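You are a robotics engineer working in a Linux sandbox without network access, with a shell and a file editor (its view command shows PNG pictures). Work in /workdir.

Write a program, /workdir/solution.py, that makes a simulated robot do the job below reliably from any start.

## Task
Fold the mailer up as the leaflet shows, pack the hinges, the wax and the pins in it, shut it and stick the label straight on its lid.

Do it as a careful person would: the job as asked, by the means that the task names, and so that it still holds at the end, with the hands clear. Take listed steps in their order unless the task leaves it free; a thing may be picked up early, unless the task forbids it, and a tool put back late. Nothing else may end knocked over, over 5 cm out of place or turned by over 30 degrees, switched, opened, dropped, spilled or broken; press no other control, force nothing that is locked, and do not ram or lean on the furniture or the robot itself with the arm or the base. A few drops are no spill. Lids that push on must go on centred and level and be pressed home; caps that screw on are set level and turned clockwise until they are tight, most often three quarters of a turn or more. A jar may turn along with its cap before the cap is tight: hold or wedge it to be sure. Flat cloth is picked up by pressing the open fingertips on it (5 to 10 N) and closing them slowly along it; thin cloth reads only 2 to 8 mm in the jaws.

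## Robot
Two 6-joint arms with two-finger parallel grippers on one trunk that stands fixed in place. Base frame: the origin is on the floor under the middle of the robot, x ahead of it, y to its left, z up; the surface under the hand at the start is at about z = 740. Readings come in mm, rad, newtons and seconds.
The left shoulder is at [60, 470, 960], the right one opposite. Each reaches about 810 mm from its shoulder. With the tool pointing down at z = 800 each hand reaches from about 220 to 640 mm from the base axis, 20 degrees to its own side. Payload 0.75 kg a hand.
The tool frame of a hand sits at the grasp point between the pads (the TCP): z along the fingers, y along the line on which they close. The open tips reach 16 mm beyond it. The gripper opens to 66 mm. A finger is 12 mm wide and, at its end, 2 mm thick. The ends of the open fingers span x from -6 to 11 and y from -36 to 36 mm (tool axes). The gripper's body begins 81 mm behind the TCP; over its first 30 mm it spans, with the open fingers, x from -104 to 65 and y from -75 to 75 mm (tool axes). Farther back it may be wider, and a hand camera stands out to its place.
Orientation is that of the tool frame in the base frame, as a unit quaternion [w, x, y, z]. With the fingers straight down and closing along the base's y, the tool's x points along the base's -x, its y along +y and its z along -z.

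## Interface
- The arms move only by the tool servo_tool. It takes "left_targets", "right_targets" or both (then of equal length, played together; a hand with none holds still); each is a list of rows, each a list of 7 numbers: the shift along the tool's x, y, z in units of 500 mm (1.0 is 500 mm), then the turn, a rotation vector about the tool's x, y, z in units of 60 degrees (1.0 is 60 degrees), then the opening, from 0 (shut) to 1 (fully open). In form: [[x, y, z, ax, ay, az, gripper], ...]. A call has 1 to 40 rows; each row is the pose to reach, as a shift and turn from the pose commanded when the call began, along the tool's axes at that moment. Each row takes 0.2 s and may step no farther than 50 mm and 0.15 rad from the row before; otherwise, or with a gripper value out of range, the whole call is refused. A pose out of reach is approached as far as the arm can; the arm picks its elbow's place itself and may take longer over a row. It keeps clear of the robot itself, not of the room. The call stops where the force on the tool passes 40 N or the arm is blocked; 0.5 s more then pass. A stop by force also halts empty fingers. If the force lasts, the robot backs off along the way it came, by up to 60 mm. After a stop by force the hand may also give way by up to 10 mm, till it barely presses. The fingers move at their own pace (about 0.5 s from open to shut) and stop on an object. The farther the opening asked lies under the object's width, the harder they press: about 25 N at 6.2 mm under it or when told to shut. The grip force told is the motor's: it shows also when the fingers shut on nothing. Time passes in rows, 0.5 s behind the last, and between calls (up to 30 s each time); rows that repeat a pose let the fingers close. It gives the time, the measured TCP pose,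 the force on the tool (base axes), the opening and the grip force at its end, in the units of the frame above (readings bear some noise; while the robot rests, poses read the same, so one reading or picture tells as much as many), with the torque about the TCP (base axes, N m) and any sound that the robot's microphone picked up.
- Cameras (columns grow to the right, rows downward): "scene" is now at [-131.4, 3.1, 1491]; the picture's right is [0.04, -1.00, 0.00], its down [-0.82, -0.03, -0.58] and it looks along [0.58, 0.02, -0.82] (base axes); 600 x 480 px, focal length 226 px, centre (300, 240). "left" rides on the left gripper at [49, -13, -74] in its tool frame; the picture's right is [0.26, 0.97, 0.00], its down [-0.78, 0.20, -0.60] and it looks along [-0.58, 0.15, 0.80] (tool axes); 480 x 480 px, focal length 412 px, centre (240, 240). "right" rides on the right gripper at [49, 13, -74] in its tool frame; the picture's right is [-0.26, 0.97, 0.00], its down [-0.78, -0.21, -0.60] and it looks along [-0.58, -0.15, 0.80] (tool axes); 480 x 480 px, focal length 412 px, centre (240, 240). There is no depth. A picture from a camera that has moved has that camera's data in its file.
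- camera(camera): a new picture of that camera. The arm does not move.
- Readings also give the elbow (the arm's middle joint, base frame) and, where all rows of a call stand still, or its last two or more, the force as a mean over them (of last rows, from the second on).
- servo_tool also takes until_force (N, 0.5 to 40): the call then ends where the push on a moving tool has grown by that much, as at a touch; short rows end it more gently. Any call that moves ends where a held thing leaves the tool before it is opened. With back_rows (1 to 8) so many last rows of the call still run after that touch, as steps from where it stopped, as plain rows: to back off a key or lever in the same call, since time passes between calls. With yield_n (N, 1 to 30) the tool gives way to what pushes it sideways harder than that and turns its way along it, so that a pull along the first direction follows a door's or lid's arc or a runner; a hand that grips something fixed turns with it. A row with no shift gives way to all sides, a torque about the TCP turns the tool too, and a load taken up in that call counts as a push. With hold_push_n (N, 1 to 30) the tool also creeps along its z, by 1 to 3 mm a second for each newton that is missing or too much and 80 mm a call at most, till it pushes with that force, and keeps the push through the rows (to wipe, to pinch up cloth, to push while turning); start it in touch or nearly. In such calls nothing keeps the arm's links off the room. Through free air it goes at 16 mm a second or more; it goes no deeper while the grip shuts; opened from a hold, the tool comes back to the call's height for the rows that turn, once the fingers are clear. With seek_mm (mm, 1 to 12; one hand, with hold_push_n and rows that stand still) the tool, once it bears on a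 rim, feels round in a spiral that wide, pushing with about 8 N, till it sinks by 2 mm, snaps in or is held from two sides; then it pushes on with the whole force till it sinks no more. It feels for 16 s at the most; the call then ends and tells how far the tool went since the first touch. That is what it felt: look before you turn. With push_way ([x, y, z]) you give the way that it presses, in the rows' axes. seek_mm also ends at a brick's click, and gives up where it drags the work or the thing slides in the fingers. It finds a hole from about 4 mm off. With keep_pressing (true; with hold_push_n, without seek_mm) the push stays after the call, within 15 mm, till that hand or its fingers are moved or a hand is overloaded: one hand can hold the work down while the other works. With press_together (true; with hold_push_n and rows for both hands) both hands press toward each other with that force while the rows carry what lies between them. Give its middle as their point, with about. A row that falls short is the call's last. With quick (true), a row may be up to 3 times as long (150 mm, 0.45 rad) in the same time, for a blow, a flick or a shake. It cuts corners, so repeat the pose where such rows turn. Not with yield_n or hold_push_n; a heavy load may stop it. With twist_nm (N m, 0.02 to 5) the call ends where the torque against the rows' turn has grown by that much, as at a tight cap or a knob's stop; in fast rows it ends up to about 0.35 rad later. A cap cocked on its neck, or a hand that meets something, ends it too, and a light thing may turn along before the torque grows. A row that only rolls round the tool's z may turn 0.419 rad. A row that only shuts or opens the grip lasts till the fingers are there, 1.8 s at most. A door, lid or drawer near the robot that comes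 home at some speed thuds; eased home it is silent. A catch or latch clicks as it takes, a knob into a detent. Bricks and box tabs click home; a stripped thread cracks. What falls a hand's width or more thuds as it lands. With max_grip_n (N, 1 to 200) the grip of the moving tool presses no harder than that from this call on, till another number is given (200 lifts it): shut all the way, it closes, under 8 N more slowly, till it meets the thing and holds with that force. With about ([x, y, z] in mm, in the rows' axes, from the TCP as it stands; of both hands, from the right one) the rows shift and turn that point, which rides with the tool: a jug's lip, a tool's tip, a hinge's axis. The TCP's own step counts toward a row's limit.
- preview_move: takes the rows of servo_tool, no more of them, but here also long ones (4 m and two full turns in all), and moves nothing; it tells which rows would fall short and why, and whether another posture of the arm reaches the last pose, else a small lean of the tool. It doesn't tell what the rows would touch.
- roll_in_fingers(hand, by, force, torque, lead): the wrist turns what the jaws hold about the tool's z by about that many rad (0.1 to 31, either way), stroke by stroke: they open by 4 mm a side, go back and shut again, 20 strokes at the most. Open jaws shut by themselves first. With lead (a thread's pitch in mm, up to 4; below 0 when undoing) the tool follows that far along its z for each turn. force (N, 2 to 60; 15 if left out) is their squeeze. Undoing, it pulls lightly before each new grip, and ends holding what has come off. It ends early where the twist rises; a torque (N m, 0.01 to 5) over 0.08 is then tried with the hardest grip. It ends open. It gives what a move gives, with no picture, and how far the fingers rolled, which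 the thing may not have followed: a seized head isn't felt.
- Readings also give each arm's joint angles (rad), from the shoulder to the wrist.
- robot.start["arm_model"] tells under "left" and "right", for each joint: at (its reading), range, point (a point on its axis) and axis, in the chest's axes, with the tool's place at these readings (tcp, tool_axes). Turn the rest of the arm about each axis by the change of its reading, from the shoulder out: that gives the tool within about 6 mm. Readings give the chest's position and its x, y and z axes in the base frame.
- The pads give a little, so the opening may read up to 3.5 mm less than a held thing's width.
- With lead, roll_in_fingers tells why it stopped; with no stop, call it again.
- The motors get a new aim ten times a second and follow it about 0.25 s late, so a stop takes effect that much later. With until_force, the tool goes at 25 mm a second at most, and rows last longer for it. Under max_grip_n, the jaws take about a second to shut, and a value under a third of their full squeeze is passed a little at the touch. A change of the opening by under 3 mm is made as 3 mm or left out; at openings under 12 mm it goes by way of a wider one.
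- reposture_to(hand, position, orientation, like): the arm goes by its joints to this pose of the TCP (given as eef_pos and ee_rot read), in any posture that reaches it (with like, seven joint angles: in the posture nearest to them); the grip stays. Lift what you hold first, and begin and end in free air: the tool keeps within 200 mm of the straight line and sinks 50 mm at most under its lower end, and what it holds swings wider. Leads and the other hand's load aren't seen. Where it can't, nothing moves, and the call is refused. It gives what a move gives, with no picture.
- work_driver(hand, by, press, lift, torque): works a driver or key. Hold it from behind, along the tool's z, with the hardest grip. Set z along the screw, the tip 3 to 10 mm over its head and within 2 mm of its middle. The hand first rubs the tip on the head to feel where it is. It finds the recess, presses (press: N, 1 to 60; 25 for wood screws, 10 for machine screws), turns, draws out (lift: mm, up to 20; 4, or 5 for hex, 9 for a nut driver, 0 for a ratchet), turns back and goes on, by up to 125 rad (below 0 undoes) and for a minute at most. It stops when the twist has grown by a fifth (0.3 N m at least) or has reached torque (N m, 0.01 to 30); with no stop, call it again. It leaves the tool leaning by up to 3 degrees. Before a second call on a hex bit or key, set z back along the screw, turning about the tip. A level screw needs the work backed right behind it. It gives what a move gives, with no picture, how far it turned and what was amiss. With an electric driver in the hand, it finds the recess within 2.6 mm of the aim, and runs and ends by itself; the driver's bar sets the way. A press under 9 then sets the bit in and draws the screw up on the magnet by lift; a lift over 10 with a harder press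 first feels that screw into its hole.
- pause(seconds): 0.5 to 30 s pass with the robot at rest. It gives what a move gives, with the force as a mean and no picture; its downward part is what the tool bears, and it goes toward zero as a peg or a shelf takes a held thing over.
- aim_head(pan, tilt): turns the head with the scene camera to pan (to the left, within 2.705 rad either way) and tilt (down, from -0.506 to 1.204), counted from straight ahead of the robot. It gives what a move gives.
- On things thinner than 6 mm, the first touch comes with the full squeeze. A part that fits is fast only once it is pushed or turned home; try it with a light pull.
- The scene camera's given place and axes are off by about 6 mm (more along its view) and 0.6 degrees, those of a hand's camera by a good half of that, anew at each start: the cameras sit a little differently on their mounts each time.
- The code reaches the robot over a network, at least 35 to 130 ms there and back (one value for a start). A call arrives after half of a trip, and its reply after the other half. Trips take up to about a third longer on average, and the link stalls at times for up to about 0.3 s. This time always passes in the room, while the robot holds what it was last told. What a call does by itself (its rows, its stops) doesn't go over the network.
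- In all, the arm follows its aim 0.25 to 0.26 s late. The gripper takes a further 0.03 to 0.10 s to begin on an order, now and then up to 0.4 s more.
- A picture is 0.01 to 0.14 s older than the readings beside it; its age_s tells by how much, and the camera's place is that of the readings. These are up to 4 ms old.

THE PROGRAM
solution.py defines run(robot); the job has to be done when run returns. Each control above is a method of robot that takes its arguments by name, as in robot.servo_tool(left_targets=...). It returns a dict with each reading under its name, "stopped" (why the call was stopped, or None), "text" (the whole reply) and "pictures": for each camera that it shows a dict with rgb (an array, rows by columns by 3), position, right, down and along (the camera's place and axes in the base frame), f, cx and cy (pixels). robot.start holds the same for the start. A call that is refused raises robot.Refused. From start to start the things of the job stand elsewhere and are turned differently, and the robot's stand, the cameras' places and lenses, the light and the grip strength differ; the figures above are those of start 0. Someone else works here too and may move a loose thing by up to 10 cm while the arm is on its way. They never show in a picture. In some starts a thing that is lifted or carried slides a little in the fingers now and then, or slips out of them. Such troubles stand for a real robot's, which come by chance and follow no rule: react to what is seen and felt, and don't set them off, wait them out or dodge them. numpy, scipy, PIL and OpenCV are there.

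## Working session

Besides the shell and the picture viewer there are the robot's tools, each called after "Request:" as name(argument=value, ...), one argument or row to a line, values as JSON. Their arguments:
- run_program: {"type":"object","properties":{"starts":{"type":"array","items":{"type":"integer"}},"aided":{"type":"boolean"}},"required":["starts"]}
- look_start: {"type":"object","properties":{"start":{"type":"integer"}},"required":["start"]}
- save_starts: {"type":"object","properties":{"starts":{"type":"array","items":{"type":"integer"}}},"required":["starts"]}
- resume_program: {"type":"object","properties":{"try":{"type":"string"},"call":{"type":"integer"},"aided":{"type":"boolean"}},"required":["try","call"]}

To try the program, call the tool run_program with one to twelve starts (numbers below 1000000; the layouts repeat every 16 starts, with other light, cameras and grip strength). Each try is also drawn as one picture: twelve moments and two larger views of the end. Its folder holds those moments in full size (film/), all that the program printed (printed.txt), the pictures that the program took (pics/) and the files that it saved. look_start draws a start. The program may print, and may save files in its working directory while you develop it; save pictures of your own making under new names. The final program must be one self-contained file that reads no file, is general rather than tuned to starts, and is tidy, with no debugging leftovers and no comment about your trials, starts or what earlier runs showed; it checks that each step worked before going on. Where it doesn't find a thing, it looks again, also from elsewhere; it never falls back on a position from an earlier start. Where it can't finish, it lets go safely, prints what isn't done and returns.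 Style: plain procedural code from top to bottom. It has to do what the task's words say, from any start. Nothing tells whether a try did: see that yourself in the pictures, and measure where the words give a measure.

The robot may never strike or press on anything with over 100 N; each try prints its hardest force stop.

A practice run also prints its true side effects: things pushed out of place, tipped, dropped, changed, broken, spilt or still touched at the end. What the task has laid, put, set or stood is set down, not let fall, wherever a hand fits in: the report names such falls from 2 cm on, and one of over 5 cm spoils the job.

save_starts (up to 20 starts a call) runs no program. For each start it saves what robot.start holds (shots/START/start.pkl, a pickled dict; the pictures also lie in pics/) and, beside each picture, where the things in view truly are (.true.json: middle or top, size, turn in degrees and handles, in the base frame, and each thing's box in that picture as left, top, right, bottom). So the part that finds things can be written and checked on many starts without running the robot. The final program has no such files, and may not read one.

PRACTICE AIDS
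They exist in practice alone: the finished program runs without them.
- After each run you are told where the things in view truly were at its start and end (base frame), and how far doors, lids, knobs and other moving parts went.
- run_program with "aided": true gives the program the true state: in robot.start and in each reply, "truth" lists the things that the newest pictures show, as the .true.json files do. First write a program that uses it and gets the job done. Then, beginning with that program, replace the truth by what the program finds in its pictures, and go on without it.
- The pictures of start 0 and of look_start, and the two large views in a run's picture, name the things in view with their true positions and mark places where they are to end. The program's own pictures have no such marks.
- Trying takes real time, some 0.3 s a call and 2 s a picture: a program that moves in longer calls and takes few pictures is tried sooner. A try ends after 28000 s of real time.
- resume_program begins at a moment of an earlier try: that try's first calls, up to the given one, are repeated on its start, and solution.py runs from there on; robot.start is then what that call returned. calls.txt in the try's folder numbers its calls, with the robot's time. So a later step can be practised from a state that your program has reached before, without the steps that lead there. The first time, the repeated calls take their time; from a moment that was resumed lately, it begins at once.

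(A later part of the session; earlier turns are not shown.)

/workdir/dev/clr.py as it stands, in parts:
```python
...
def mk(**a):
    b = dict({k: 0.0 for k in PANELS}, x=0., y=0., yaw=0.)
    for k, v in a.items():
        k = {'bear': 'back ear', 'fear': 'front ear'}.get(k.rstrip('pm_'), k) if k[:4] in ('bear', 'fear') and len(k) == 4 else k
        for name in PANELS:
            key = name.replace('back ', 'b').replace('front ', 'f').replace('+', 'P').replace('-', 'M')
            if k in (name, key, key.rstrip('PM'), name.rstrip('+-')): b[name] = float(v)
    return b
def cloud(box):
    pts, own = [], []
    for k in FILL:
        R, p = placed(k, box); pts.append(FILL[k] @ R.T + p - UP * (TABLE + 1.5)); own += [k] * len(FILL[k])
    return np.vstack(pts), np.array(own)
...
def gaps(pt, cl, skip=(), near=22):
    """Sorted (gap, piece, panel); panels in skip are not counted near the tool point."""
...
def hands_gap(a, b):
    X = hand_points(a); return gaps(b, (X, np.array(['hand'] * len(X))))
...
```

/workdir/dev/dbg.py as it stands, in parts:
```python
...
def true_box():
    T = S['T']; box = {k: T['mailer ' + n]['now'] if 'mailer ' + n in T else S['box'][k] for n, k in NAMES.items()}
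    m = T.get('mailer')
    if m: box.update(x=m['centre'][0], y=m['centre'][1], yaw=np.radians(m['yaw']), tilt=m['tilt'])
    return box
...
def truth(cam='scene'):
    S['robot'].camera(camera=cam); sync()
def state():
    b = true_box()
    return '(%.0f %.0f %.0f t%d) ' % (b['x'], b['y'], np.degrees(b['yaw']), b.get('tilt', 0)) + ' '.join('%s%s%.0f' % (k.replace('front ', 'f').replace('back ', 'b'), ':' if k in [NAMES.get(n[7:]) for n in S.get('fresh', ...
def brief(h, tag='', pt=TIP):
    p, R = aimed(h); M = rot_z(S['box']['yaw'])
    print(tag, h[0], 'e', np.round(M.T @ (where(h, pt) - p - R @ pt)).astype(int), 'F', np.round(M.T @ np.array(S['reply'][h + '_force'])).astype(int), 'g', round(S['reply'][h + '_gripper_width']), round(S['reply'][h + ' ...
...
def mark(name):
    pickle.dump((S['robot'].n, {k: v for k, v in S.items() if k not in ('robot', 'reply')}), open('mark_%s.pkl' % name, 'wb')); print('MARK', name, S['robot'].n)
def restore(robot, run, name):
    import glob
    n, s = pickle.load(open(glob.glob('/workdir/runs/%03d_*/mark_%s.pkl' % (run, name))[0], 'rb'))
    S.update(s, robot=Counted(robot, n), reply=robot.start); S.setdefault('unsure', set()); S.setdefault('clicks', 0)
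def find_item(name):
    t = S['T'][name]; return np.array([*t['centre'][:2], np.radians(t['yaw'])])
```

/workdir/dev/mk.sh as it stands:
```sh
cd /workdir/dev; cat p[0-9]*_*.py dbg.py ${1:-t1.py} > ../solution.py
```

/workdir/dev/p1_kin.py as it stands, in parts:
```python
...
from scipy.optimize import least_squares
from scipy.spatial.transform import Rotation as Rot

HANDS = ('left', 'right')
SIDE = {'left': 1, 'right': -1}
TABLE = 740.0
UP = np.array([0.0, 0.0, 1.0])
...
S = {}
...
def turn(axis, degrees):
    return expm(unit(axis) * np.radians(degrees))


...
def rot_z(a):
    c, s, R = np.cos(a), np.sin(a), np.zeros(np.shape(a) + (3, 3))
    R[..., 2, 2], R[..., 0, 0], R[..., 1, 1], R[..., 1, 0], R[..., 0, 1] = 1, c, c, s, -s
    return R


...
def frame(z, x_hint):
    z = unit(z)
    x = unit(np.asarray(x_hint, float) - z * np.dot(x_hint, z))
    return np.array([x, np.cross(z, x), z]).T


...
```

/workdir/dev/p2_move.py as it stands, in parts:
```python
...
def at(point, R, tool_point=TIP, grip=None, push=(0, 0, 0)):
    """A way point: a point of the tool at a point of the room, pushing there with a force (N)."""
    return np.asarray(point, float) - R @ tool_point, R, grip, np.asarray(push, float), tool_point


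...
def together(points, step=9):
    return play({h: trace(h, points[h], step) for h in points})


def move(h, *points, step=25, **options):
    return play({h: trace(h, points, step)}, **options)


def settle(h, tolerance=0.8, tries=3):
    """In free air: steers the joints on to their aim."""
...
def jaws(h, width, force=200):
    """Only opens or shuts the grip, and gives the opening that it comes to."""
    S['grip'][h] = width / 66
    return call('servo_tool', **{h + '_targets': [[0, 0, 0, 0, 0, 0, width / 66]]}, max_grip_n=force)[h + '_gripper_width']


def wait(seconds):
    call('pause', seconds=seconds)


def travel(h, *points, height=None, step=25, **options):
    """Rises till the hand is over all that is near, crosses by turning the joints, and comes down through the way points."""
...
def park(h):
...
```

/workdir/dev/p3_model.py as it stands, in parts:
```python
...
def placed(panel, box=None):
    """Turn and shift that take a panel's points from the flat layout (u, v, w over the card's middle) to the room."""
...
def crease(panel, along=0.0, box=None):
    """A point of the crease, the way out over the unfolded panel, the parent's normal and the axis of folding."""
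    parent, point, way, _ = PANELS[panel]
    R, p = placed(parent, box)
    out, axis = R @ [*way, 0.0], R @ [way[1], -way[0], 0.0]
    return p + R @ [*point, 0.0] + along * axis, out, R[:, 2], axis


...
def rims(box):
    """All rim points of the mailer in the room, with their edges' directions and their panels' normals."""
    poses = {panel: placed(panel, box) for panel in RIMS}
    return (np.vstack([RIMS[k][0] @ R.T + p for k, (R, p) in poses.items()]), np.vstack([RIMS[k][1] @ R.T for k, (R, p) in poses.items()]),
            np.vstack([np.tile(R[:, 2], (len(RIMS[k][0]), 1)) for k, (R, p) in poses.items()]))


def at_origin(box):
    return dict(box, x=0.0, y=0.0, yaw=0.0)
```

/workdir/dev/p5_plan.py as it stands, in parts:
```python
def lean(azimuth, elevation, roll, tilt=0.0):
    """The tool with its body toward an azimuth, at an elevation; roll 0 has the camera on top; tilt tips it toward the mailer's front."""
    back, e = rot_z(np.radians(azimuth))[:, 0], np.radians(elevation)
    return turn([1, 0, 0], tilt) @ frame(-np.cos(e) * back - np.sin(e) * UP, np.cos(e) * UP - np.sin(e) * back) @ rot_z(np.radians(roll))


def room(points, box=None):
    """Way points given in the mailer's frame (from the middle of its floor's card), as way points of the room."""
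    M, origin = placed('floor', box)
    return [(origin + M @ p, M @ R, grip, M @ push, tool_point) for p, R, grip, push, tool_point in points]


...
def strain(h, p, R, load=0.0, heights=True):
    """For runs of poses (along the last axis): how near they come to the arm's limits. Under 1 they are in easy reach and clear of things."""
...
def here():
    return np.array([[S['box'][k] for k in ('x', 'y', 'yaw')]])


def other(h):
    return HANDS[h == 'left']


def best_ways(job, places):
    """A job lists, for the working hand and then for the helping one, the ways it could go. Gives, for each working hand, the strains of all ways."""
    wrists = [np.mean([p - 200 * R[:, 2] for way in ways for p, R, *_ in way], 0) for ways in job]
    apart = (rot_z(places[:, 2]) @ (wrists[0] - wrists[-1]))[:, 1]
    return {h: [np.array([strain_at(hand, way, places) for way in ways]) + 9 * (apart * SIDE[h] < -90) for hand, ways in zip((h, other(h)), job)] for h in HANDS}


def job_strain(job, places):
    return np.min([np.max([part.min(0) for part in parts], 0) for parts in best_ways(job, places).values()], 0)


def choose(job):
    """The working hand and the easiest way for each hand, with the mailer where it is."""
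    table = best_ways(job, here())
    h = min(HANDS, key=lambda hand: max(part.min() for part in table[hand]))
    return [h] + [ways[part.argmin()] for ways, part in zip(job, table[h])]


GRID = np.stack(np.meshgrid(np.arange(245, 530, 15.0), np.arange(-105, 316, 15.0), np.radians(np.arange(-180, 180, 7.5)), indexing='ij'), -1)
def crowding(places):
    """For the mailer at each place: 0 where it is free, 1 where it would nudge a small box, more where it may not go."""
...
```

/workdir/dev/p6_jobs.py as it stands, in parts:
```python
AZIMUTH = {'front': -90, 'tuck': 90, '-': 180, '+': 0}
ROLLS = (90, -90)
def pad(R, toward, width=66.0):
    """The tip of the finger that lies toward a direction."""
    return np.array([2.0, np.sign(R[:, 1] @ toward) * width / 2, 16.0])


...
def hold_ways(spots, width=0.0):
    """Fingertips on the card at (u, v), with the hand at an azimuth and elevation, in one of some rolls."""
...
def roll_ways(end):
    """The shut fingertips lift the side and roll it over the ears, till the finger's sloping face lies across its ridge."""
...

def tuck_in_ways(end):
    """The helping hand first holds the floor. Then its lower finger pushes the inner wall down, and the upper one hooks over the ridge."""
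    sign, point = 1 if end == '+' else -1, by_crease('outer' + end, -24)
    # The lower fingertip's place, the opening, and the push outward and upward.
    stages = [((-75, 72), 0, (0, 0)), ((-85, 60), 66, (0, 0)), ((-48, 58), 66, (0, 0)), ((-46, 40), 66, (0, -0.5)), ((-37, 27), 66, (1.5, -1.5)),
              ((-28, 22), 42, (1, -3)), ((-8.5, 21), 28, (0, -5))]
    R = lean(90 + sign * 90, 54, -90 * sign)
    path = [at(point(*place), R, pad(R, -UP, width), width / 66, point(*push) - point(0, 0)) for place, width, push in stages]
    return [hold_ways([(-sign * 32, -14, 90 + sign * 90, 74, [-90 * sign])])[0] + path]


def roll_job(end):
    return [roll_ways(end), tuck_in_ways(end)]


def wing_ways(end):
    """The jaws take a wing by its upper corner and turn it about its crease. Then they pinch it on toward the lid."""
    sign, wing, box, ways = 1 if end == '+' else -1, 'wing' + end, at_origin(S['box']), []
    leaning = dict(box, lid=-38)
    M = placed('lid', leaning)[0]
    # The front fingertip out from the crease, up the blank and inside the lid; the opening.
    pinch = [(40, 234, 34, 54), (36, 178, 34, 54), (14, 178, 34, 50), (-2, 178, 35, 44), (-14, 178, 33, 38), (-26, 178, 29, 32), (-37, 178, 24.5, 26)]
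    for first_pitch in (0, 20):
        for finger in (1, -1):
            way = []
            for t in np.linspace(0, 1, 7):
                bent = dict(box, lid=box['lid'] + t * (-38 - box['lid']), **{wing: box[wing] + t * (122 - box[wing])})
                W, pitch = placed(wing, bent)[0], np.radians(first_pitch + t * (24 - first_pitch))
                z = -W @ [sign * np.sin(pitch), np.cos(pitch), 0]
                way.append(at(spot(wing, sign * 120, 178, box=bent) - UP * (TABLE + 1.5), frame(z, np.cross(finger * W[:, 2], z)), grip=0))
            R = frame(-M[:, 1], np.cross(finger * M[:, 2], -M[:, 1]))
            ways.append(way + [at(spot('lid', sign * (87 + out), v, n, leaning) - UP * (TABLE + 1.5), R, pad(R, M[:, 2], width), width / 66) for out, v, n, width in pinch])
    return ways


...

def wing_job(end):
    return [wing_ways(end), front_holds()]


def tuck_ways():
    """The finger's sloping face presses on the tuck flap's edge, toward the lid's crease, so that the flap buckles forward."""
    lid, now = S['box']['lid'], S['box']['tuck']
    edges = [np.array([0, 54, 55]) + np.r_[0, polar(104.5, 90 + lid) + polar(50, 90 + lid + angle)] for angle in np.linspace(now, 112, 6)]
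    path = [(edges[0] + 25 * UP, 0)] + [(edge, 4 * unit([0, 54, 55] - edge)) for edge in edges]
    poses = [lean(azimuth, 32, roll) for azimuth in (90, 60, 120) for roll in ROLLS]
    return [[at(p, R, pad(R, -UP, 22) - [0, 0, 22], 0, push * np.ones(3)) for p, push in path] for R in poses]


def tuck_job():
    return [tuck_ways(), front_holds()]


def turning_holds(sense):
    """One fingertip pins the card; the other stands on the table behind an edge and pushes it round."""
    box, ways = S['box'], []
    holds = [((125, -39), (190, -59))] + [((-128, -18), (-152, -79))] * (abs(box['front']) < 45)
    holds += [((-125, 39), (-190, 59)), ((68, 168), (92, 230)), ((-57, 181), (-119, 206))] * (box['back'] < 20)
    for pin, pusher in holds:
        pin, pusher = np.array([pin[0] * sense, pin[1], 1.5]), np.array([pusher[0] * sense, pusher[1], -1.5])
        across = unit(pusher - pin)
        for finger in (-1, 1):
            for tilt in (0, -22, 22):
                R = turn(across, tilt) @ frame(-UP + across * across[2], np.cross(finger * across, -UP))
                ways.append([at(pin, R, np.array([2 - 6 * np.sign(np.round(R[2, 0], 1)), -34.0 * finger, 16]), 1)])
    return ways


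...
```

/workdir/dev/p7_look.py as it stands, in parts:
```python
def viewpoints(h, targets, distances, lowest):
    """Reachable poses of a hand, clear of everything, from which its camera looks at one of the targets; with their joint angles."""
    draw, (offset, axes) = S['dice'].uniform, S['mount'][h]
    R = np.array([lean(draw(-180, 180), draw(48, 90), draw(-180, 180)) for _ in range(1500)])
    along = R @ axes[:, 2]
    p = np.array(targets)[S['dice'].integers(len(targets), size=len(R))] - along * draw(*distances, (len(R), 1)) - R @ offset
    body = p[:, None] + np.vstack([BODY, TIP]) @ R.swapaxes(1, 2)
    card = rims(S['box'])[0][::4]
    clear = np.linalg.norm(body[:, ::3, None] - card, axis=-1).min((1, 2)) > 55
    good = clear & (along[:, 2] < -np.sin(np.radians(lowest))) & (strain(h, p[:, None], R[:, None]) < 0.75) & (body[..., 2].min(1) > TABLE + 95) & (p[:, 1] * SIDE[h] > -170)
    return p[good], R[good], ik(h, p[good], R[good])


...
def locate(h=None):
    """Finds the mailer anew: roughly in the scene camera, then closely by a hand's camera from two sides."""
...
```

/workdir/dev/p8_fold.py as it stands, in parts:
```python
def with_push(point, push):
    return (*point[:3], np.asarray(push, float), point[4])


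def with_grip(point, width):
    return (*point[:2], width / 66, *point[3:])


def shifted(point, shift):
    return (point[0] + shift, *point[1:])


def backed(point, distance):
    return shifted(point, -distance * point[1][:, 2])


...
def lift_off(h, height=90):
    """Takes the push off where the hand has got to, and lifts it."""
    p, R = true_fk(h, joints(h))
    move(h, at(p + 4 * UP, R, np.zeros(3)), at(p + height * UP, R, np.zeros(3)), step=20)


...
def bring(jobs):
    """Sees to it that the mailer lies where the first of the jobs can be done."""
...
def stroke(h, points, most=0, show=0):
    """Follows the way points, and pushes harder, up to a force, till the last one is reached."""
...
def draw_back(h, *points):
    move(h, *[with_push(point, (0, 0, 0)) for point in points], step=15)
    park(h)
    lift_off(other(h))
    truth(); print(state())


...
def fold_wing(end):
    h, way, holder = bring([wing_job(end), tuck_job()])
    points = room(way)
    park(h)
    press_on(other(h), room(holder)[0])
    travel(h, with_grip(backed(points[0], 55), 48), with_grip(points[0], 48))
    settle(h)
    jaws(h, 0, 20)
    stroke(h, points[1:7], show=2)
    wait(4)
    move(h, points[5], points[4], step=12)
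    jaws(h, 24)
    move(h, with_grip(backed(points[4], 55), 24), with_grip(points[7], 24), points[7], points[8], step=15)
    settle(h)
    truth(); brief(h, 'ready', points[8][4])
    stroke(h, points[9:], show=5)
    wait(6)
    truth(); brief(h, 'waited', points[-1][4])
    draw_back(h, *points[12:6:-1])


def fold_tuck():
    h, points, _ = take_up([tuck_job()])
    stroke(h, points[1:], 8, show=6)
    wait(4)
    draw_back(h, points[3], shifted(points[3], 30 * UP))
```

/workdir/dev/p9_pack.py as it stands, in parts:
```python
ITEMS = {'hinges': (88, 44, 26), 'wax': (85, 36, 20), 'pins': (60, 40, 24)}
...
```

View /workdir/runs/068_start7/film.png

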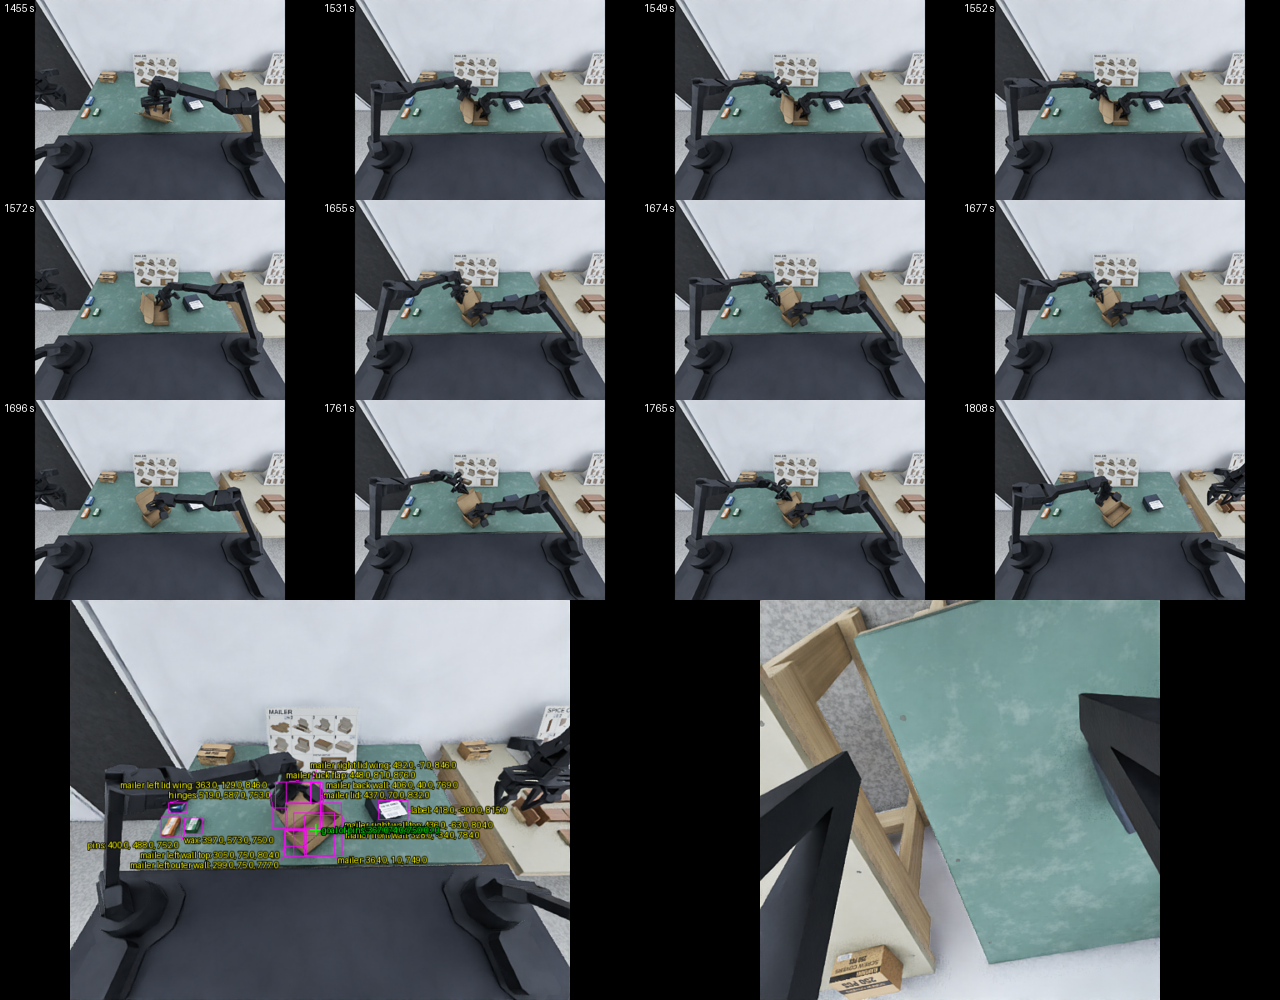

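```bash
cd /workdir; python - <<'E'
s=open('dev/p6_jobs.py').read()
a=s.index("def wing_ways"); b=s.index("def wing_job")
s=s[:a]+'''def on_card(panel, u, v, w=0.0, **angles):
    """A point of a panel in the mailer's frame, and the panel's axes, with some panels at other angles than now."""
    M, p = placed(panel, dict(at_origin(S['box']), **angles))
    return p + M @ [u, v, w] - UP * (TABLE + 1.5), M


def wing_ways(end):
    """The jaws take a wing by its upper corner and turn it about its crease."""
    sign, wing, box, ways = 1 if end == '+' else -1, 'wing' + end, S['box'], []
    for first_pitch in (0, 20):
        for finger in (1, -1):
            ways.append([])
            for t in np.linspace(0, 1, 7):
                p, M = on_card(wing, sign * 120, 178, lid=box['lid'] + t * (-38 - box['lid']), **{wing: box[wing] + t * (122 - box[wing])})
                pitch = np.radians(first_pitch + t * (24 - first_pitch))
                z = -M @ [sign * np.sin(pitch), np.cos(pitch), 0]
                ways[-1].append(at(p, frame(z, np.cross(finger * M[:, 2], z)), grip=0))
    return ways


def front_holds():
    return hold_ways([(0, 6, -90, 68, [0]), (0, 8, -75, 72, [0]), (0, 8, -105, 72, [0])], 66)


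'''+s[b:]
a=s.index("def turning_holds")
s=s[:a]+'''def wing_in_ways(end):
    """The shut fingertips press a wing in from outside, and take the lid along till the wing is inside the side wall."""
    sign, now = 1 if end == '+' else -1, S['box']['lid']
    path = [(on_card('lid', sign * u, 179, 28, lid=now)[0], np.zeros(3)) for u in (116, 101)]
    for lid in np.linspace(now, 58, 9):
        p, M = on_card('lid', sign * 83, 179, 28, lid=lid)
        path.append((p, [-4.5 * sign, 0, -0.7] + M[:, 2] * (lid - now) / 70))
    return [[at(p, lean(AZIMUTH[end] + swing, 42, roll), grip=0, push=push) for p, push in path] for swing in (0, -25, 25) for roll in (0, 90, -90)]


def tuck_in_ways():
    """The shut fingertips push the tuck flap under the lid and draw it down behind the front wall; then they press the lid home."""
    lid, now = S['box']['lid'], S['box']['tuck']
    path = [(on_card('tuck', 0, 240, w)[0], np.zeros(3)) for w in (-22, -6)]
    for a, b, force, drag in ((lid, now + 10, 2, 0), (min(lid, 56), 97, 5.5, 0), (55, 113, 9, 0), (62, 113, 9, 2), (67, 111, 9, 3), (71, 109, 8.5, 3)):
        p, M = on_card('tuck', 0, 240, -2.5, lid=a, tuck=b)
        path.append((p, M @ [0, drag, force]))
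    return [[at(p, lean(azimuth, 36, roll), grip=0, push=push) for p, push in path] for azimuth in (-90, -65, -115) for roll in (0, 90, -90)]


def backstop_ways():
    """The shut fingers stand behind the back wall, with their sloping face on the lid's crease."""
    poses = [turn([0, 1, 0], pitch) @ lean(90, 84, roll) for pitch in (0, -20, 20, -35, 35) for roll in ROLLS]
    return [[at([0, 55.5, 55], R, pad(R, np.array([0, -1, 0]), 20) - [0, 0, 19], 0)] for R in poses]


def lid_press_ways():
    path = [(on_card('lid', 0, 198, w, lid=lid)[0], -force * UP) for lid, w, force in ((66, -25, 0), (70, -2, 1), (80, -2, 4), (90, -2, 8))]
    return [[at(p, lean(azimuth, elevation, roll), grip=0, push=push) for p, push in path] for azimuth in (-90, -45, -135) for elevation in (75, 55) for roll in (0, 90, -90)]


def shut_jobs():
    before = S['box']
    wings = [wing_in_ways('-'), wing_in_ways('+')]
    S['box'] = dict(before, lid=55)
    tuck = [tuck_in_ways(), backstop_ways()]
    S['box'] = before
    return wings, tuck


'''+s[a:]
s=s.replace("def tuck_in_ways(end):\n    \"\"\"The helping","def squeeze_ways(end):\n    \"\"\"The helping").replace("[roll_ways(end), tuck_in_ways(end)]","[roll_ways(end), squeeze_ways(end)]")
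open('dev/p6_jobs.py','w').write(s)
s=open('dev/p8_fold.py').read()
a=s.index("    move(h, points[5], points[4], step=12)"); b=s.index("def fold_tuck")
s=s[:a]+'''    move(h, points[5], points[4], step=12)
    jaws(h, 24)
    draw_back(h, with_grip(backed(points[4], 55), 24))


'''+s[b:]
open('dev/p8_fold.py','w').write(s)
s=open('dev/p7_look.py').read()
s=s.replace("""    card = rims(S['box'])[0][::4]
    clear = np.linalg.norm(body[:, ::3, None] - card, axis=-1).min((1, 2)) > 55
""","""    clear = cKDTree(rims(S['box'])[0]).query(body)[0].min(1) > 70
""")
open('dev/p7_look.py','w').write(s)
s=open('dev/p1_kin.py').read()
s=s.replace("from scipy.spatial.transform","from scipy.spatial import cKDTree\nfrom scipy.spatial.transform")
open('dev/p1_kin.py','w').write(s)
E
cat > dev/c5.py <<'E'
exec(open('/workdir/dev/clr.py').read())
n, s = pickle.load(open('/workdir/runs/066_start7/mark_rolled.pkl', 'rb')); S.update(s)
places = GRID.reshape(-1, 3); free = crowding(places) < 1
def tell(name, ok):
    print(name, ok.sum(), [(int(y), int((ok & (abs(np.degrees(places[:, 2]) - y) < 1)).sum())) for y in np.unique(np.round(np.degrees(places[ok, 2])))][::2], ok.any() and (np.unique(places[ok, 0])[[0, -1]], np.unique(places[ok, 1])[[0, -1]]))
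allok = free.copy()
for name, job in (('w-', wing_job('-')), ('w+', wing_job('+')), ('tuck', tuck_job())):
    ok = (job_strain(job, places) < 0.8) & free; allok &= ok; tell(name, ok)
tell('all', allok)
S['box'].update({'wing-': 71, 'wing+': 71, 'tuck': 71, 'lid': -38})
P, T = shut_jobs(); allok = free.copy()
for name, job in (('P', P), ('T', T), ('press', [lid_press_ways()])):
    ok = (job_strain(job, places) < 0.8) & free; allok &= ok; tell(name, ok)
tell('all', allok)
base = dict(front=89, back=89, lid=-38, tuck=71, wing=100, fear=90, bear=90, outer=90, top=90, inner=90)
cls = [cloud(mk(**dict(base, lid=l))) for l in np.r_[-38, -38, np.linspace(-38, 58, 9)]]
print([min([x for x in gaps(p, cl) if x[2] != 'wing+'][0] for p, cl in zip(w, cls)) for w in P[1]])
cl = cloud(mk(**dict(base, lid=55))); cl2 = cloud(mk(**dict(base, lid=71, tuck=109)))
print([gaps(w[0], cl, ['lid', 'back'], 8)[0] for w in T[1]])
print([[x for x in gaps(w[-1], cl2) if x[2] != 'tuck'][0] for w in T[0]])
print([min(hands_gap(p, w[0])[0][0] for q in T[0] for p in (q[2], q[-1])) for w in T[1]])
E
sh dev/mk.sh; python dev/c5.py
```

```text
w- 1201 [(-180, 38), (-165, 5), (-68, 15), (-53, 26), (-38, 34), (-22, 69), (-7, 79), (7, 12), (22, 29), (38, 38), (53, 25), (68, 5), (82, 12), (98, 29), (112, 13), (128, 42), (142, 59), (158, 52), (172, 41)] (array([335., 500.]), array([-105.,  150.]))
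w+ 1239 [(-180, 56), (-165, 89), (-150, 44), (-135, 34), (-120, 20), (-105, 7), (-7, 22), (7, 41), (22, 48), (38, 49), (53, 27), (68, 20), (82, 29), (98, 12), (112, 5), (128, 25), (142, 44), (158, 38), (172, 21)] (array([335., 500.]), array([-105.,  165.]))
tuck 3458 [(-180, 155), (-165, 159), (-150, 102), (-135, 61), (-120, 17), (-68, 5), (-53, 36), (-38, 65), (-22, 104), (-7, 109), (7, 86), (22, 65), (38, 53), (53, 43), (68, 37), (82, 72), (98, 100), (112, 74), (128, 92), (142, 106), (158, 116), (172, 144)] (array([335., 515.]), array([-105.,  240.]))
all 408 [(-180, 23), (-165, 5), (-7, 22), (15, 6), (30, 24), (45, 37), (68, 5), (105, 1), (128, 21), (142, 44), (158, 21)] (array([350., 485.]), array([-105.,  135.]))
P 3998 [(-135, 5), (-120, 159), (-105, 235), (-90, 228), (-75, 192), (-60, 92), (30, 8), (45, 56), (60, 186), (75, 222), (90, 227), (105, 196), (120, 120), (135, 36), (150, 4)] (array([305., 515.]), array([-105.,  270.]))
T 5419 [(-180, 178), (-165, 190), (-150, 188), (-135, 143), (-120, 107), (-105, 75), (-90, 73), (-75, 102), (-60, 136), (-45, 170), (-30, 233), (-15, 223), (0, 210), (15, 187), (30, 107), (45, 59), (60, 20), (75, 2), (105, 10), (120, 25), (135, 60), (150, 95), (165, 146)] (array([350., 515.]), array([-105.,  240.]))
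press 14607 [(-180, 339), (-165, 341), (-150, 348), (-135, 347), (-120, 374), (-105, 404), (-90, 435), (-75, 405), (-60, 373), (-45, 346), (-30, 348), (-15, 341), (0, 333), (15, 293), (30, 244), (45, 214), (60, 175), (75, 183), (90, 213), (105, 208), (120, 218), (135, 253), (150, 273), (165, 308)] (array([305., 515.]), array([-105.,  315.]))
all 761 [(-128, 13), (-112, 45), (-98, 58), (-82, 61), (-68, 46), (-53, 11), (38, 26), (53, 32), (68, 12), (98, 6), (112, 22), (128, 32), (142, 23)] (array([350., 470.]), array([-105.,  165.]))
[(3, 'f+1', 'lid'), (4, 'f-1', 'lid'), (4, 'f+1', 'lid'), (5, 'f-1', 'tuck'), (5, 'f-1', 'tuck'), (5, 'f+1', 'tuck'), (-1, 'f+1', 'lid'), (-1, 'f-1', 'lid'), (-1, 'f+1', 'lid')]
[(0, 'f-1', 'back'), (0, 'f+1', 'back'), (-1, 'f-1', 'back'), (-1, 'f+1', 'back'), (-1, 'f-1', 'back'), (-1, 'f+1', 'back'), (-2, 'f-1', 'back'), (-2, 'f+1', 'back'), (-2, 'f-1', 'back'), (-2, 'f+1', 'back')]
[(7, 'f+1', 'front'), (8, 'f+1', 'front'), (8, 'f-1', 'front'), (6, 'f+1', 'front'), (7, 'f-1', 'lid'), (7, 'f+1', 'lid'), (6, 'f-1', 'front'), (7, 'f-1', 'lid'), (7, 'f+1', 'lid')]
[39, 39, 39, 39, 39, 39, 41, 41, 41, 41]
```

```bash
cd /workdir; cat >> dev/p9_pack.py <<'E'


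SLOTS = {'wax': 0, 'hinges': -45, 'pins': 46}


def slot_ways(name):
    """A small box in the jaws, set down across the mailer's floor."""
    return [[at([SLOTS[name], 3, ITEMS[name][2] - 9.5], lean(-90, elevation, roll), grip=0)] for elevation, roll in ((90, 0), (76, 0), (62, 0), (66, 180))]


def pack_job():
    return [[sum(ways, []) for ways in zip(*map(slot_ways, SLOTS))], 'left']


def pack(h, name):
    x, y, yaw = find_item(name)
    options = []
    for way in slot_ways(name):
        for half in (-90, 90):
            grasp, target = at([x, y, TABLE + ITEMS[name][2] - 11], rot_z(yaw + np.radians(half)) @ way[0][1], grip=1), room(way)[0]
            options.append((max(strain(h, np.array([p, p + 80 * UP]), np.array([R, R]), heights=False) for p, R, *_ in (grasp, target)), grasp, target))
    worst, grasp, target = min(options, key=lambda option: option[0])
    travel(h, shifted(grasp, 40 * UP))
    settle(h)
    move(h, grasp, step=10)
    settle(h)
    jaws(h, 0, 12)
    brief(h, 'picked %s %.2f' % (name, worst))
    travel(h, shifted(target, 68 * UP), height=225)
    settle(h)
    move(h, shifted(target, 30 * UP), step=10)
    settle(h)
    move(h, target, step=6)
    truth(); brief(h, 'down')
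    width = ITEMS[name][1] + 4
    jaws(h, width)
    move(h, with_grip(shifted(target, 70 * UP), width), step=10)
    truth(h); t = S['T'][name]; b = true_box(); print(name, rot_z(-b['yaw']) @ (np.array(t['centre']) - [b['x'], b['y'], TABLE]), t['yaw'] - np.degrees(b['yaw']), state())


def wings_in():
    h, *ways = bring(list(shut_jobs()))
    points = dict(zip((h, other(h)), map(room, ways)))
    for hand in HANDS:
        travel(hand, backed(points[hand][0], 25), points[hand][0])
        settle(hand)
    for k in range(1, 11):
        together({hand: points[hand][k:k + 1] for hand in HANDS})
        truth(); brief('left', k); brief('right', k) if k in (2, 10) else 0
    wait(5)
    together({hand: [with_push(shifted(points[hand][-1], (points[hand][0][0] - points[hand][1][0]) * 2), (0, 0, 0))] for hand in HANDS})
    for hand in HANDS:
        park(hand)
    truth(); print(state())


def tuck_in():
    h, way, stop = choose([tuck_in_ways(), backstop_ways()])
    points, stop, back = room(way), room(stop)[0], placed('floor')[0][:, 1]
    travel(other(h), shifted(stop, 40 * UP + 10 * back), shifted(stop, 8 * back))
    settle(other(h))
    travel(h, backed(points[0], 25), points[0])
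    settle(h)
    move(other(h), stop, with_push(stop, -back - 3 * UP), step=5)
    for k, point in enumerate(points[1:]):
        together({h: [point], other(h): [with_push(stop, -(1 + 0.8 * point[3] @ back) * back - (3 + point[3] @ back) * UP)]}, step=6)
        truth(); brief(h, k)
    brief(other(h))
    together({h: [with_push(backed(points[-1], 30), (0, 0, 0))], other(h): [shifted(stop, 6 * back)]})
    lift_off(other(h), 60)
    park(other(h))
    park(h)
    truth(); print(state())


def press_lid():
    h, way = choose([lid_press_ways()])
    points = room(way)
    park(other(h))
    travel(h, points[0])
    settle(h)
    stroke(h, points[1:], 20, show=3)
    lift_off(h)
    park(h)
    truth(); print(state())
E
python - <<'E'
s=open('/workdir/dev/p5_plan.py').read()
s=s.replace('''    wrists = [np.mean''','''    barred, job = (other(job[-1]), job[:-1]) if job[-1] in HANDS else (None, job)
    wrists = [np.mean''')
s=s.replace("+ 9 * (apart * SIDE[h] < -90) for","+ 9 * ((apart * SIDE[h] < -90) | (h == barred)) for")
open('/workdir/dev/p5_plan.py','w').write(s)
E
cat > dev/t1.py <<'E'
def run(robot):
    restore(robot, 68, 'wing-'); S['only'] = ['lid', 'tuck', 'wing-', 'wing+']
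    fold_tuck(); locate()
    bring([pack_job(), *shut_jobs()])
    park('right')
    mark('pack')
    for name in SLOTS:
        pack('left', name)
    locate()
    bring([*shut_jobs()])
    mark('shut')
    wings_in(); locate()
    mark('tuck')
E
sed -i 's/stroke(h, points\[1:\], 8, show=6)/stroke(h, points[1:], 8)/' dev/p8_fold.py
cat > dev/c6.py <<'E'
exec(open('/workdir/dev/clr.py').read())
n, s = pickle.load(open('/workdir/runs/068_start7/mark_wing-.pkl', 'rb')); S.update(s)
places = GRID.reshape(-1, 3); free = crowding(places) < 1
def tell(name, ok):
    print(name, ok.sum(), [(int(y), int((ok & (abs(np.degrees(places[:, 2]) - y) < 1)).sum())) for y in np.unique(np.round(np.degrees(places[ok, 2])))][::2], ok.any() and (np.unique(places[ok, 0])[[0, -1]], np.unique(places[ok, 1])[[0, -1]]))
S['box'].update({'wing-': 71, 'wing+': 71, 'tuck': 71, 'lid': -38})
P, T = shut_jobs(); allok = free.copy()
for name, job in (('pack', pack_job()), ('P', P), ('T', T)):
    ok = (job_strain(job, places) < 0.8) & free; allok &= ok
    if name == 'pack': tell(name, ok)
tell('all', allok)
cl = cloud(mk(front=89, back=89, lid=-36, tuck=71, wing=71, fear=90, bear=90, outer=90, top=90, inner=90))
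for name in SLOTS:
    print(name, [min([x for x in gaps((w[0][0] + z * UP, w[0][1], (ITEMS[name][1] + 4) / 66, *w[0][3:]), cl) if x[2] != 'floor'][0] for z in (0, 20, 40, 60, 80, 120)) for w in slot_ways(name)])
E
sh dev/mk.sh; python dev/c6.py
```

```text
pack 9230 [(-180, 260), (-165, 283), (-150, 213), (-135, 140), (-120, 134), (-105, 206), (-90, 291), (-75, 253), (-60, 204), (-45, 171), (-30, 166), (-15, 170), (0, 179), (15, 191), (30, 204), (45, 187), (60, 182), (75, 171), (90, 180), (105, 152), (120, 149), (135, 149), (150, 184), (165, 223)] (array([305., 515.]), array([-90., 315.]))
all 315 [(-128, 11), (-112, 33), (-98, 25), (-82, 22), (-68, 6), (38, 23), (53, 3), (105, 10), (120, 21)] (array([365., 470.]), array([-45., 165.]))
wax [(14, 'cam', 'lid'), (20, 'f+1', 'front'), (3, 'f+1', 'front'), (8, 'f+1', 'front')]
hinges [(4, 'f-1', 'inner-'), (1, 'f-1', 'inner-'), (-2, 'f-1', 'inner-'), (-1, 'f+1', 'inner-')]
pins [(4, 'f+1', 'inner+'), (2, 'f+1', 'inner+'), (-2, 'f+1', 'inner+'), (-1, 'f-1', 'inner+')]
```

```bash
cd /workdir; sed -i 's/((90, 0), (76, 0), (62, 0), (66, 180))/((90, 0), (80, 0), (70, 0), (70, 180))/' dev/p9_pack.py; sh dev/mk.sh; python dev/c6.py | cut -c1-200 | tail -4
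```

```text
all 291 [(-128, 13), (-112, 26), (-98, 23), (-82, 17), (-68, 5), (38, 23), (53, 3), (105, 10), (120, 21)] (array([365., 470.]), array([-30., 165.]))
wax [(14, 'cam', 'lid'), (24, 'f+1', 'front'), (12, 'f+1', 'front'), (13, 'f+1', 'front')]
hinges [(4, 'f-1', 'inner-'), (2, 'f-1', 'inner-'), (0, 'f-1', 'inner-'), (0, 'f+1', 'inner-')]
pins [(4, 'f+1', 'inner+'), (2, 'f+1', 'inner+'), (0, 'f+1', 'inner+'), (1, 'f-1', 'inner+')]
```

Request:
resume_program(
  try="068_start7",
  call=727,
  aided=true,
)

```text
start 7: the program ran to its end; ended at 2046 s after 152 calls; force stops 0; side effects: none; picture: runs/069_start7/film.png
truly, at the start (base frame, mm): mailer middle [365.0, 29.0, 741.0], turned -107.0 degrees; hinges middle [320.0, 397.0, 753.0], turned -41.0 degrees; mailer inside top [369.0, 28.0, 743.0], turned -107.0 degrees; wax middle [482.0, 465.0, 750.0], turned -83.0 degrees; pins middle [619.0, 186.0, 752.0], turned 80.0 degrees; label middle [417.0, -301.0, 815.0], turned -75.0 degrees; mailer left inner wall middle [420.0, 207.0, 741.0], turned to 0.0 degrees (shut 90.0, open 0.0); mailer left wall top middle [411.0, 179.0, 741.0], turned to 0.0 degrees (shut 90.0, open 0.0); mailer left front ear middle [324.0, 166.0, 741.0], turned to -0.0 degrees (shut 90.0, open 0.0); mailer left outer wall middle [402.0, 149.0, 741.0], turned to -0.0 degrees (shut 90.0, open 0.0); mailer right front ear middle [253.0, -61.0, 741.0], turned to -0.0 degrees (shut 90.0, open 0.0); mailer right outer wall middle [327.0, -92.0, 741.0], turned to -0.0 degrees (shut 90.0, open 0.0); mailer front wall middle [287.0, 53.0, 741.0], turned to 0.0 degrees (shut 90.0, open 0.0); mailer right wall top middle [318.0, -121.0, 741.0], turned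 to 0.0 degrees (shut 90.0, open 0.0); mailer left back ear middle [477.0, 118.0, 741.0], turned to 0.0 degrees (shut 90.0, open 0.0); mailer right inner wall middle [309.0, -150.0, 741.0], turned to 0.0 degrees (shut 90.0, open 0.0)
truly, at the end (base frame, mm): mailer middle [393.0, 118.0, 741.0], turned -75.0 degrees; hinges middle [383.0, 162.0, 756.0], turned -165.0 degrees; mailer inside top [397.0, 119.0, 743.0], turned -75.0 degrees; wax middle [398.0, 122.0, 753.0], turned -166.0 degrees; pins middle [409.0, 76.0, 755.0], turned 14.0 degrees; label middle [418.0, -300.0, 815.0], turned -75.0 degrees; mailer left lid wing middle [439.0, 220.0, 851.0], turned to 88.6 degrees (shut 90.0, open 0.0); mailer tuck flap middle [509.0, 148.0, 904.0], turned to 31.8 degrees (shut 90.0, open 0.0); mailer left wall top middle [369.0, 210.0, 796.0], turned to 90.6 degrees (shut 90.0, open 0.0); mailer lid middle [476.0, 139.0, 838.0], turned to -37.5 degrees (shut 90.0, open 0.0); mailer left outer wall middle [368.0, 213.0, 769.0], turned to 89.5 degrees (shut 90.0, open 0.0); mailer left inner wall middle [370.0, 206.0, 769.0], turned to 88.6 degrees (shut 90.0, open 0.0); mailer back wall middle [445.0, 131.0, 769.0], turned to 90.0 degrees (shut 90.0, open 0.0); mailer right lid wing middle [484.0, 51.0, 851.0], turned to 88.4 degrees (shut 90.0, open 0.0); mailer front wall middle [341.0, 104.0, 769.0], turned to 90.0 degrees (shut 90.0, open 0.0); mailer right wall top middle [417.0, 25.0, 797.0], turned to 89.7 degrees (shut 90.0, open 0.0)
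truly, parts that move: mailer left inner wall turns from 90 (shut) to 0 (open) degrees: 0 at the start, 0 to 88.6 on the way, 88.6 at the end; mailer left wall top turns from 90 (shut) to 0 (open) degrees: 0 at the start, 0 to 90.8 on the way, 90.6 at the end; mailer left front ear turns from 90 (shut) to 0 (open) degrees: -0 at the start, -0 to 89.5 on the way, 89.5 at the end; mailer left outer wall turns from 90 (shut) to 0 (open) degrees: -0 at the start, -0 to 89.5 on the way, 89.5 at the end; mailer right front ear turns from 90 (shut) to 0 (open) degrees: -0 at the start, -0 to 89.5 on the way, 89.5 at the end; mailer right outer wall turns from 90 (shut) to 0 (open) degrees: -0 at the start, -0 to 89.5 on the way, 89.5 at the end; mailer front wall turns from 90 (shut) to 0 (open) degrees: 0 at the start, 0 to 90 on the way, 90 at the end; mailer right wall top turns from 90 (shut) to 0 (open) degrees: 0 at the start, 0 to 89.7 on the way, 89.7 at the end
l e [-2 16 -5] F [2 5 8] g 0 25 (370 5 -46 t0) lid:-59 tuck:59 wing-?71 wing+?71
(368 4 -46 t0) lid:-38 tuck?32 wing-:71 wing+:71
seen [2.5 2.2 0.2] 201 0.87 0.45
seen [1.9 2.3 0.2] 122 0.67 0.59
route 8 [395. 120. -75.]
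slid 8/8 l e [1 0 1] F [0 0 0] g 36 0 (393 118 -75 t0) lid:-37 tuck?32 wing-?71 wing+?71
seen [ 1.2  2.4 -0.1] 175 0.95 0.6
seen [ 1.3  2.1 -0.2] 190 0.82 0.54
MARK pack 769
picked wax 0.00 l e [-1  2  2] F [0 1 0] g 35 10 (393 118 -75 t0) lid:-37 tuck?32 wing-:71 wing+?71
down l e [0 1 2] F [-1  0 10] g 36 10 (393 118 -75 t0) lid?-37 tuck?32 wing-?71 wing+?71
wax [-1.6  5.6 13. ] -90.0 (393 118 -75 t0) lid:-37 tuck?32 wing-:71 wing+?71
picked hinges 0.00 l e [-1  1  0] F [0 5 0] g 44 10 (393 118 -75 t0) lid?-37 tuck?32 wing-:71 wing+?71
down l e [ 0 -3  1] F [0 0 6] g 44 10 (393 118 -75 t0) lid:-37 tuck?32 wing-:71 wing+?71
hinges [-45.1   1.7  16. ] -90.0 (393 118 -75 t0) lid:-37 tuck:32 wing-:71 wing+?71
picked pins 0.00 l e [1 1 0] F [1 2 0] g 40 10 (393 118 -75 t0) lid:-37 tuck:32 wing-:71 wing+?71
down l e [-1  1  1] F [-1 -2  6] g 40 10 (393 118 -75 t0) lid:-37 tuck?32 wing-?71 wing+:71
pins [44.7  4.6 15. ] 90.0 (393 118 -75 t0) lid:-37 tuck:32 wing-?71 wing+:71
seen [2.8 1.5 0.1] 77 0.55 0.71
seen [ 2.4  1.5 -0. ] 148 0.8 0.89
MARK shut 839
1 l e [-1 -3 -1] F [-2 -4  1] g 0 24 (393 118 -75 t0) lid:-37 tuck:32 wing-:76 wing+:75
2 l e [ 13 -10   3] F [-3 -5  1] g 0 25 (393 118 -75 t0) lid:-38 tuck:32 wing-:120 wing+:93
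2 r e [-31 -24  -1] F [ 3 -7  1] g 0 26 (393 118 -75 t0) lid:-38 tuck:32 wing-:120 wing+:93
3 l e [ 13 -11   5] F [ 2  6 -2] g 0 24 (393 118 -75 t0) lid:-38 tuck:32 wing-:101 wing+:88
4 l e [ 12 -10   4] F [ 3  7 -3] g 0 24 (393 118 -75 t0) lid:-38 tuck:32 wing-:89 wing+:88
5 l e [ 11 -10   4] F [ 2  6 -2] g 0 25 (393 118 -75 t0) lid:-38 tuck?32 wing-:89 wing+:88
6 l e [10 -9  5] F [ 3  5 -3] g 0 24 (393 118 -75 t0) lid?-38 tuck?32 wing-:89 wing+:88
7 l e [ 10 -10   4] F [ 1  3 -1] g 0 24 (393 118 -75 t0) lid?-38 tuck?32 wing-:89 wing+:88
8 l e [  9 -10   1] F [1 1 2] g 0 24 (393 118 -75 t0) lid?-38 tuck?32 wing-:89 wing+:88
9 l e [  8 -11   1] F [1 1 2] g 0 25 (393 118 -75 t0) lid?-38 tuck?32 wing-:89 wing+?88
10 l e [ 7 -9  2] F [0 1 2] g 0 25 (393 118 -75 t0) lid?-38 tuck?32 wing-:89 wing+?88
10 r e [-22 -23  -3] F [0 1 2] g 0 26 (393 118 -75 t0) lid?-38 tuck?32 wing-:89 wing+?88
(393 118 -75 t0) lid?-38 tuck?32 wing-:89 wing+?88
seen [ 1.6  0.8 -0.3] 159 0.74 0.43
seen [ 2.1  1.1 -0.4] 202 0.83 0.52
MARK tuck 879
```

```bash
cd /workdir; cat > dev/t1.py <<'E'
def run(robot):
    restore(robot, 69, 'shut'); S['only'] = ['lid', 'tuck', 'wing-', 'wing+']
    h, *ways = bring(list(shut_jobs()))
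    print(h)
    way = ways[0]; R = way[0][1]
    def tip(a, r=32): return room([at(on_card('wing-', -87 - r, 177, -2.5, **{'wing-': a})[0], R, grip=0)])[0]
    travel(h, backed(tip(50), 25), tip(50)); settle(h)
    for a in (84, 96, 108, 120, 135):
        move(h, *[tip(x) for x in np.linspace(60, a, 4)], step=5); settle(h, tries=1); truth(); brief(h, 'in %d' % a)
        move(h, *[tip(x) for x in np.linspace(a, 50, 4)], step=5); truth(); brief(h, 'out')
E
sh dev/mk.sh
```

```text
(no output)
```

Request:
resume_program(
  try="069_start7",
  call=839,
  aided=true,
)

```text
start 7: the program ran to its end; ended at 2015 s after 30 calls; force stops 0; side effects: none; picture: runs/070_start7/film.png
truly, at the start (base frame, mm): mailer middle [365.0, 29.0, 741.0], turned -107.0 degrees; hinges middle [320.0, 397.0, 753.0], turned -41.0 degrees; mailer inside top [369.0, 28.0, 743.0], turned -107.0 degrees; wax middle [482.0, 465.0, 750.0], turned -83.0 degrees; pins middle [619.0, 186.0, 752.0], turned 80.0 degrees; label middle [417.0, -301.0, 815.0], turned -75.0 degrees; mailer left inner wall middle [420.0, 207.0, 741.0], turned to 0.0 degrees (shut 90.0, open 0.0); mailer left wall top middle [411.0, 179.0, 741.0], turned to 0.0 degrees (shut 90.0, open 0.0); mailer left front ear middle [324.0, 166.0, 741.0], turned to -0.0 degrees (shut 90.0, open 0.0); mailer left outer wall middle [402.0, 149.0, 741.0], turned to -0.0 degrees (shut 90.0, open 0.0); mailer right front ear middle [253.0, -61.0, 741.0], turned to -0.0 degrees (shut 90.0, open 0.0); mailer right outer wall middle [327.0, -92.0, 741.0], turned to -0.0 degrees (shut 90.0, open 0.0); mailer front wall middle [287.0, 53.0, 741.0], turned to 0.0 degrees (shut 90.0, open 0.0); mailer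 right wall top middle [318.0, -121.0, 741.0], turned to 0.0 degrees (shut 90.0, open 0.0); mailer left back ear middle [477.0, 118.0, 741.0], turned to 0.0 degrees (shut 90.0, open 0.0); mailer right inner wall middle [309.0, -150.0, 741.0], turned to 0.0 degrees (shut 90.0, open 0.0)
truly, at the end (base frame, mm): mailer middle [399.0, 115.0, 741.0], turned -79.0 degrees; hinges middle [389.0, 160.0, 756.0], turned -168.0 degrees; mailer inside top [403.0, 116.0, 743.0], turned -79.0 degrees; wax middle [404.0, 120.0, 753.0], turned -169.0 degrees; pins middle [412.0, 73.0, 755.0], turned 11.0 degrees; label middle [418.0, -300.0, 815.0], turned -75.0 degrees; mailer left lid wing middle [452.0, 214.0, 851.0], turned to 88.6 degrees (shut 90.0, open 0.0); mailer left wall top middle [381.0, 208.0, 796.0], turned to 90.6 degrees (shut 90.0, open 0.0); mailer left outer wall middle [380.0, 212.0, 769.0], turned to 89.5 degrees (shut 90.0, open 0.0); mailer left inner wall middle [381.0, 205.0, 769.0], turned to 88.6 degrees (shut 90.0, open 0.0); mailer lid middle [484.0, 131.0, 838.0], turned to -37.8 degrees (shut 90.0, open 0.0); mailer tuck flap middle [517.0, 138.0, 903.0], turned to 31.8 degrees (shut 90.0, open 0.0); mailer left front ear middle [351.0, 202.0, 768.0], turned to 89.5 degrees (shut 90.0, open 0.0); mailer back wall middle [452.0, 125.0, 769.0], turned to 90.0 degrees (shut 90.0, open 0.0); mailer front wall middle [346.0, 105.0, 769.0], turned to 90.0 degrees (shut 90.0, open 0.0); mailer right lid wing middle [487.0, 37.0, 850.0], turned to 71.3 degrees (shut 90.0, open 0.0)
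truly, parts that move: mailer left inner wall turns from 90 (shut) to 0 (open) degrees: 0 at the start, 0 to 88.6 on the way, 88.6 at the end; mailer left wall top turns from 90 (shut) to 0 (open) degrees: 0 at the start, 0 to 90.7 on the way, 90.6 at the end; mailer left front ear turns from 90 (shut) to 0 (open) degrees: -0 at the start, -0 to 89.5 on the way, 89.5 at the end; mailer left outer wall turns from 90 (shut) to 0 (open) degrees: -0 at the start, -0 to 89.5 on the way, 89.5 at the end; mailer right front ear turns from 90 (shut) to 0 (open) degrees: -0 at the start, -0 to -0 on the way, -0 at the end; mailer right outer wall turns from 90 (shut) to 0 (open) degrees: -0 at the start, -0 to 89.5 on the way, 89.5 at the end; mailer front wall turns from 90 (shut) to 0 (open) degrees: 0 at the start, 0 to 90 on the way, 90 at the end; mailer right wall top turns from 90 (shut) to 0 (open) degrees: 0 at the start, 0 to 89.7 on the way, 89.7 at the end
left
in 84 l e [ 0  1 -2] F [-2 -4  0] g 0 25 (393 118 -75 t0) lid:-37 tuck:32 wing-:93 wing+:71
out l e [ 0 -2 -1] F [-1 -3  1] g 0 24 (393 118 -75 t0) lid:-37 tuck:32 wing-:89 wing+:71
in 96 l e [1 2 0] F [-3 -5  1] g 0 25 (393 117 -75 t0) lid:-37 tuck:32 wing-:105 wing+:71
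out l e [ 1 -4  0] F [-1 -5  1] g 0 25 (393 117 -75 t0) lid:-37 tuck:32 wing-:89 wing+:71
in 108 l e [2 2 0] F [-3 -5  1] g 0 25 (394 117 -76 t0) lid:-37 tuck:32 wing-:114 wing+:71
out l e [ 0 -5 -2] F [-2 -4  1] g 0 24 (394 117 -76 t0) lid:-37 tuck:32 wing-:89 wing+:71
in 120 l e [1 1 0] F [-3 -4  1] g 0 24 (396 116 -77 t0) lid:-37 tuck:32 wing-:117 wing+:71
out l e [-1 -4 -1] F [-1 -2  1] g 0 24 (396 116 -77 t0) lid:-37 tuck:32 wing-:89 wing+:71
in 135 l e [1 2 0] F [-4 -5  1] g 0 25 (399 115 -79 t0) lid:-38 tuck:32 wing-:122 wing+:71
out l e [-1 -4 -1] F [1 0 1] g 0 25 (399 115 -79 t0) lid:-38 tuck:32 wing-:89 wing+:71
```

```bash
cd /workdir; python - <<'E'
s=open('dev/p6_jobs.py').read()
a=s.index("def tuck_ways"); b=s.index("def wing_in_ways")
s=s[:a]+'''def tuck_ways(angle=122):
    """The jaws take the tuck flap by its edge and turn it about its crease."""
    box, ways = S['box'], []
    for u, pitch in ((0, 0), (-30, -30), (30, 30), (-45, -50), (45, 50)):
        for finger in (1, -1):
            ways.append([])
            for t in np.linspace(0, 1, 7):
                p, M = on_card('tuck', u, 242, lid=box['lid'] + t * (-30 - box['lid']), tuck=box['tuck'] + t * (angle - box['tuck']))
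                z = -M @ [np.sin(np.radians(pitch)), np.cos(np.radians(pitch)), 0]
                ways[-1].append(at(p, frame(z, np.cross(finger * M[:, 2], z)), grip=0))
    return ways


def tuck_job():
    return [tuck_ways()]


'''+s[b:]
open('dev/p6_jobs.py','w').write(s)
E
cat > dev/t1.py <<'E'
def run(robot):
    restore(robot, 69, 'tuck'); S['only'] = ['lid', 'tuck', 'wing-', 'wing+']
    table = best_ways([tuck_ways(122)], here()); print(table)
    h = min(HANDS, key=lambda x: table[x][0].min()); k = table[h][0].argmin()
    park(other(h))
    first = room(tuck_ways(122)[k])
    travel(h, with_grip(backed(first[0], 45), 48), with_grip(first[0], 48)); settle(h)
    box = dict(S['box'])
    for a in (84, 92, 100, 110, 122):
        S['box'] = dict(box); way = room(tuck_ways(a)[k])
        jaws(h, 0, 20)
        move(h, *way[1 if a == 84 else 5:], step=9); wait(2); truth(); brief(h, 'in %d' % a)
        jaws(h, 66); truth(); brief(h, 'open')
E
sh dev/mk.sh
```

```text
(no output)
```

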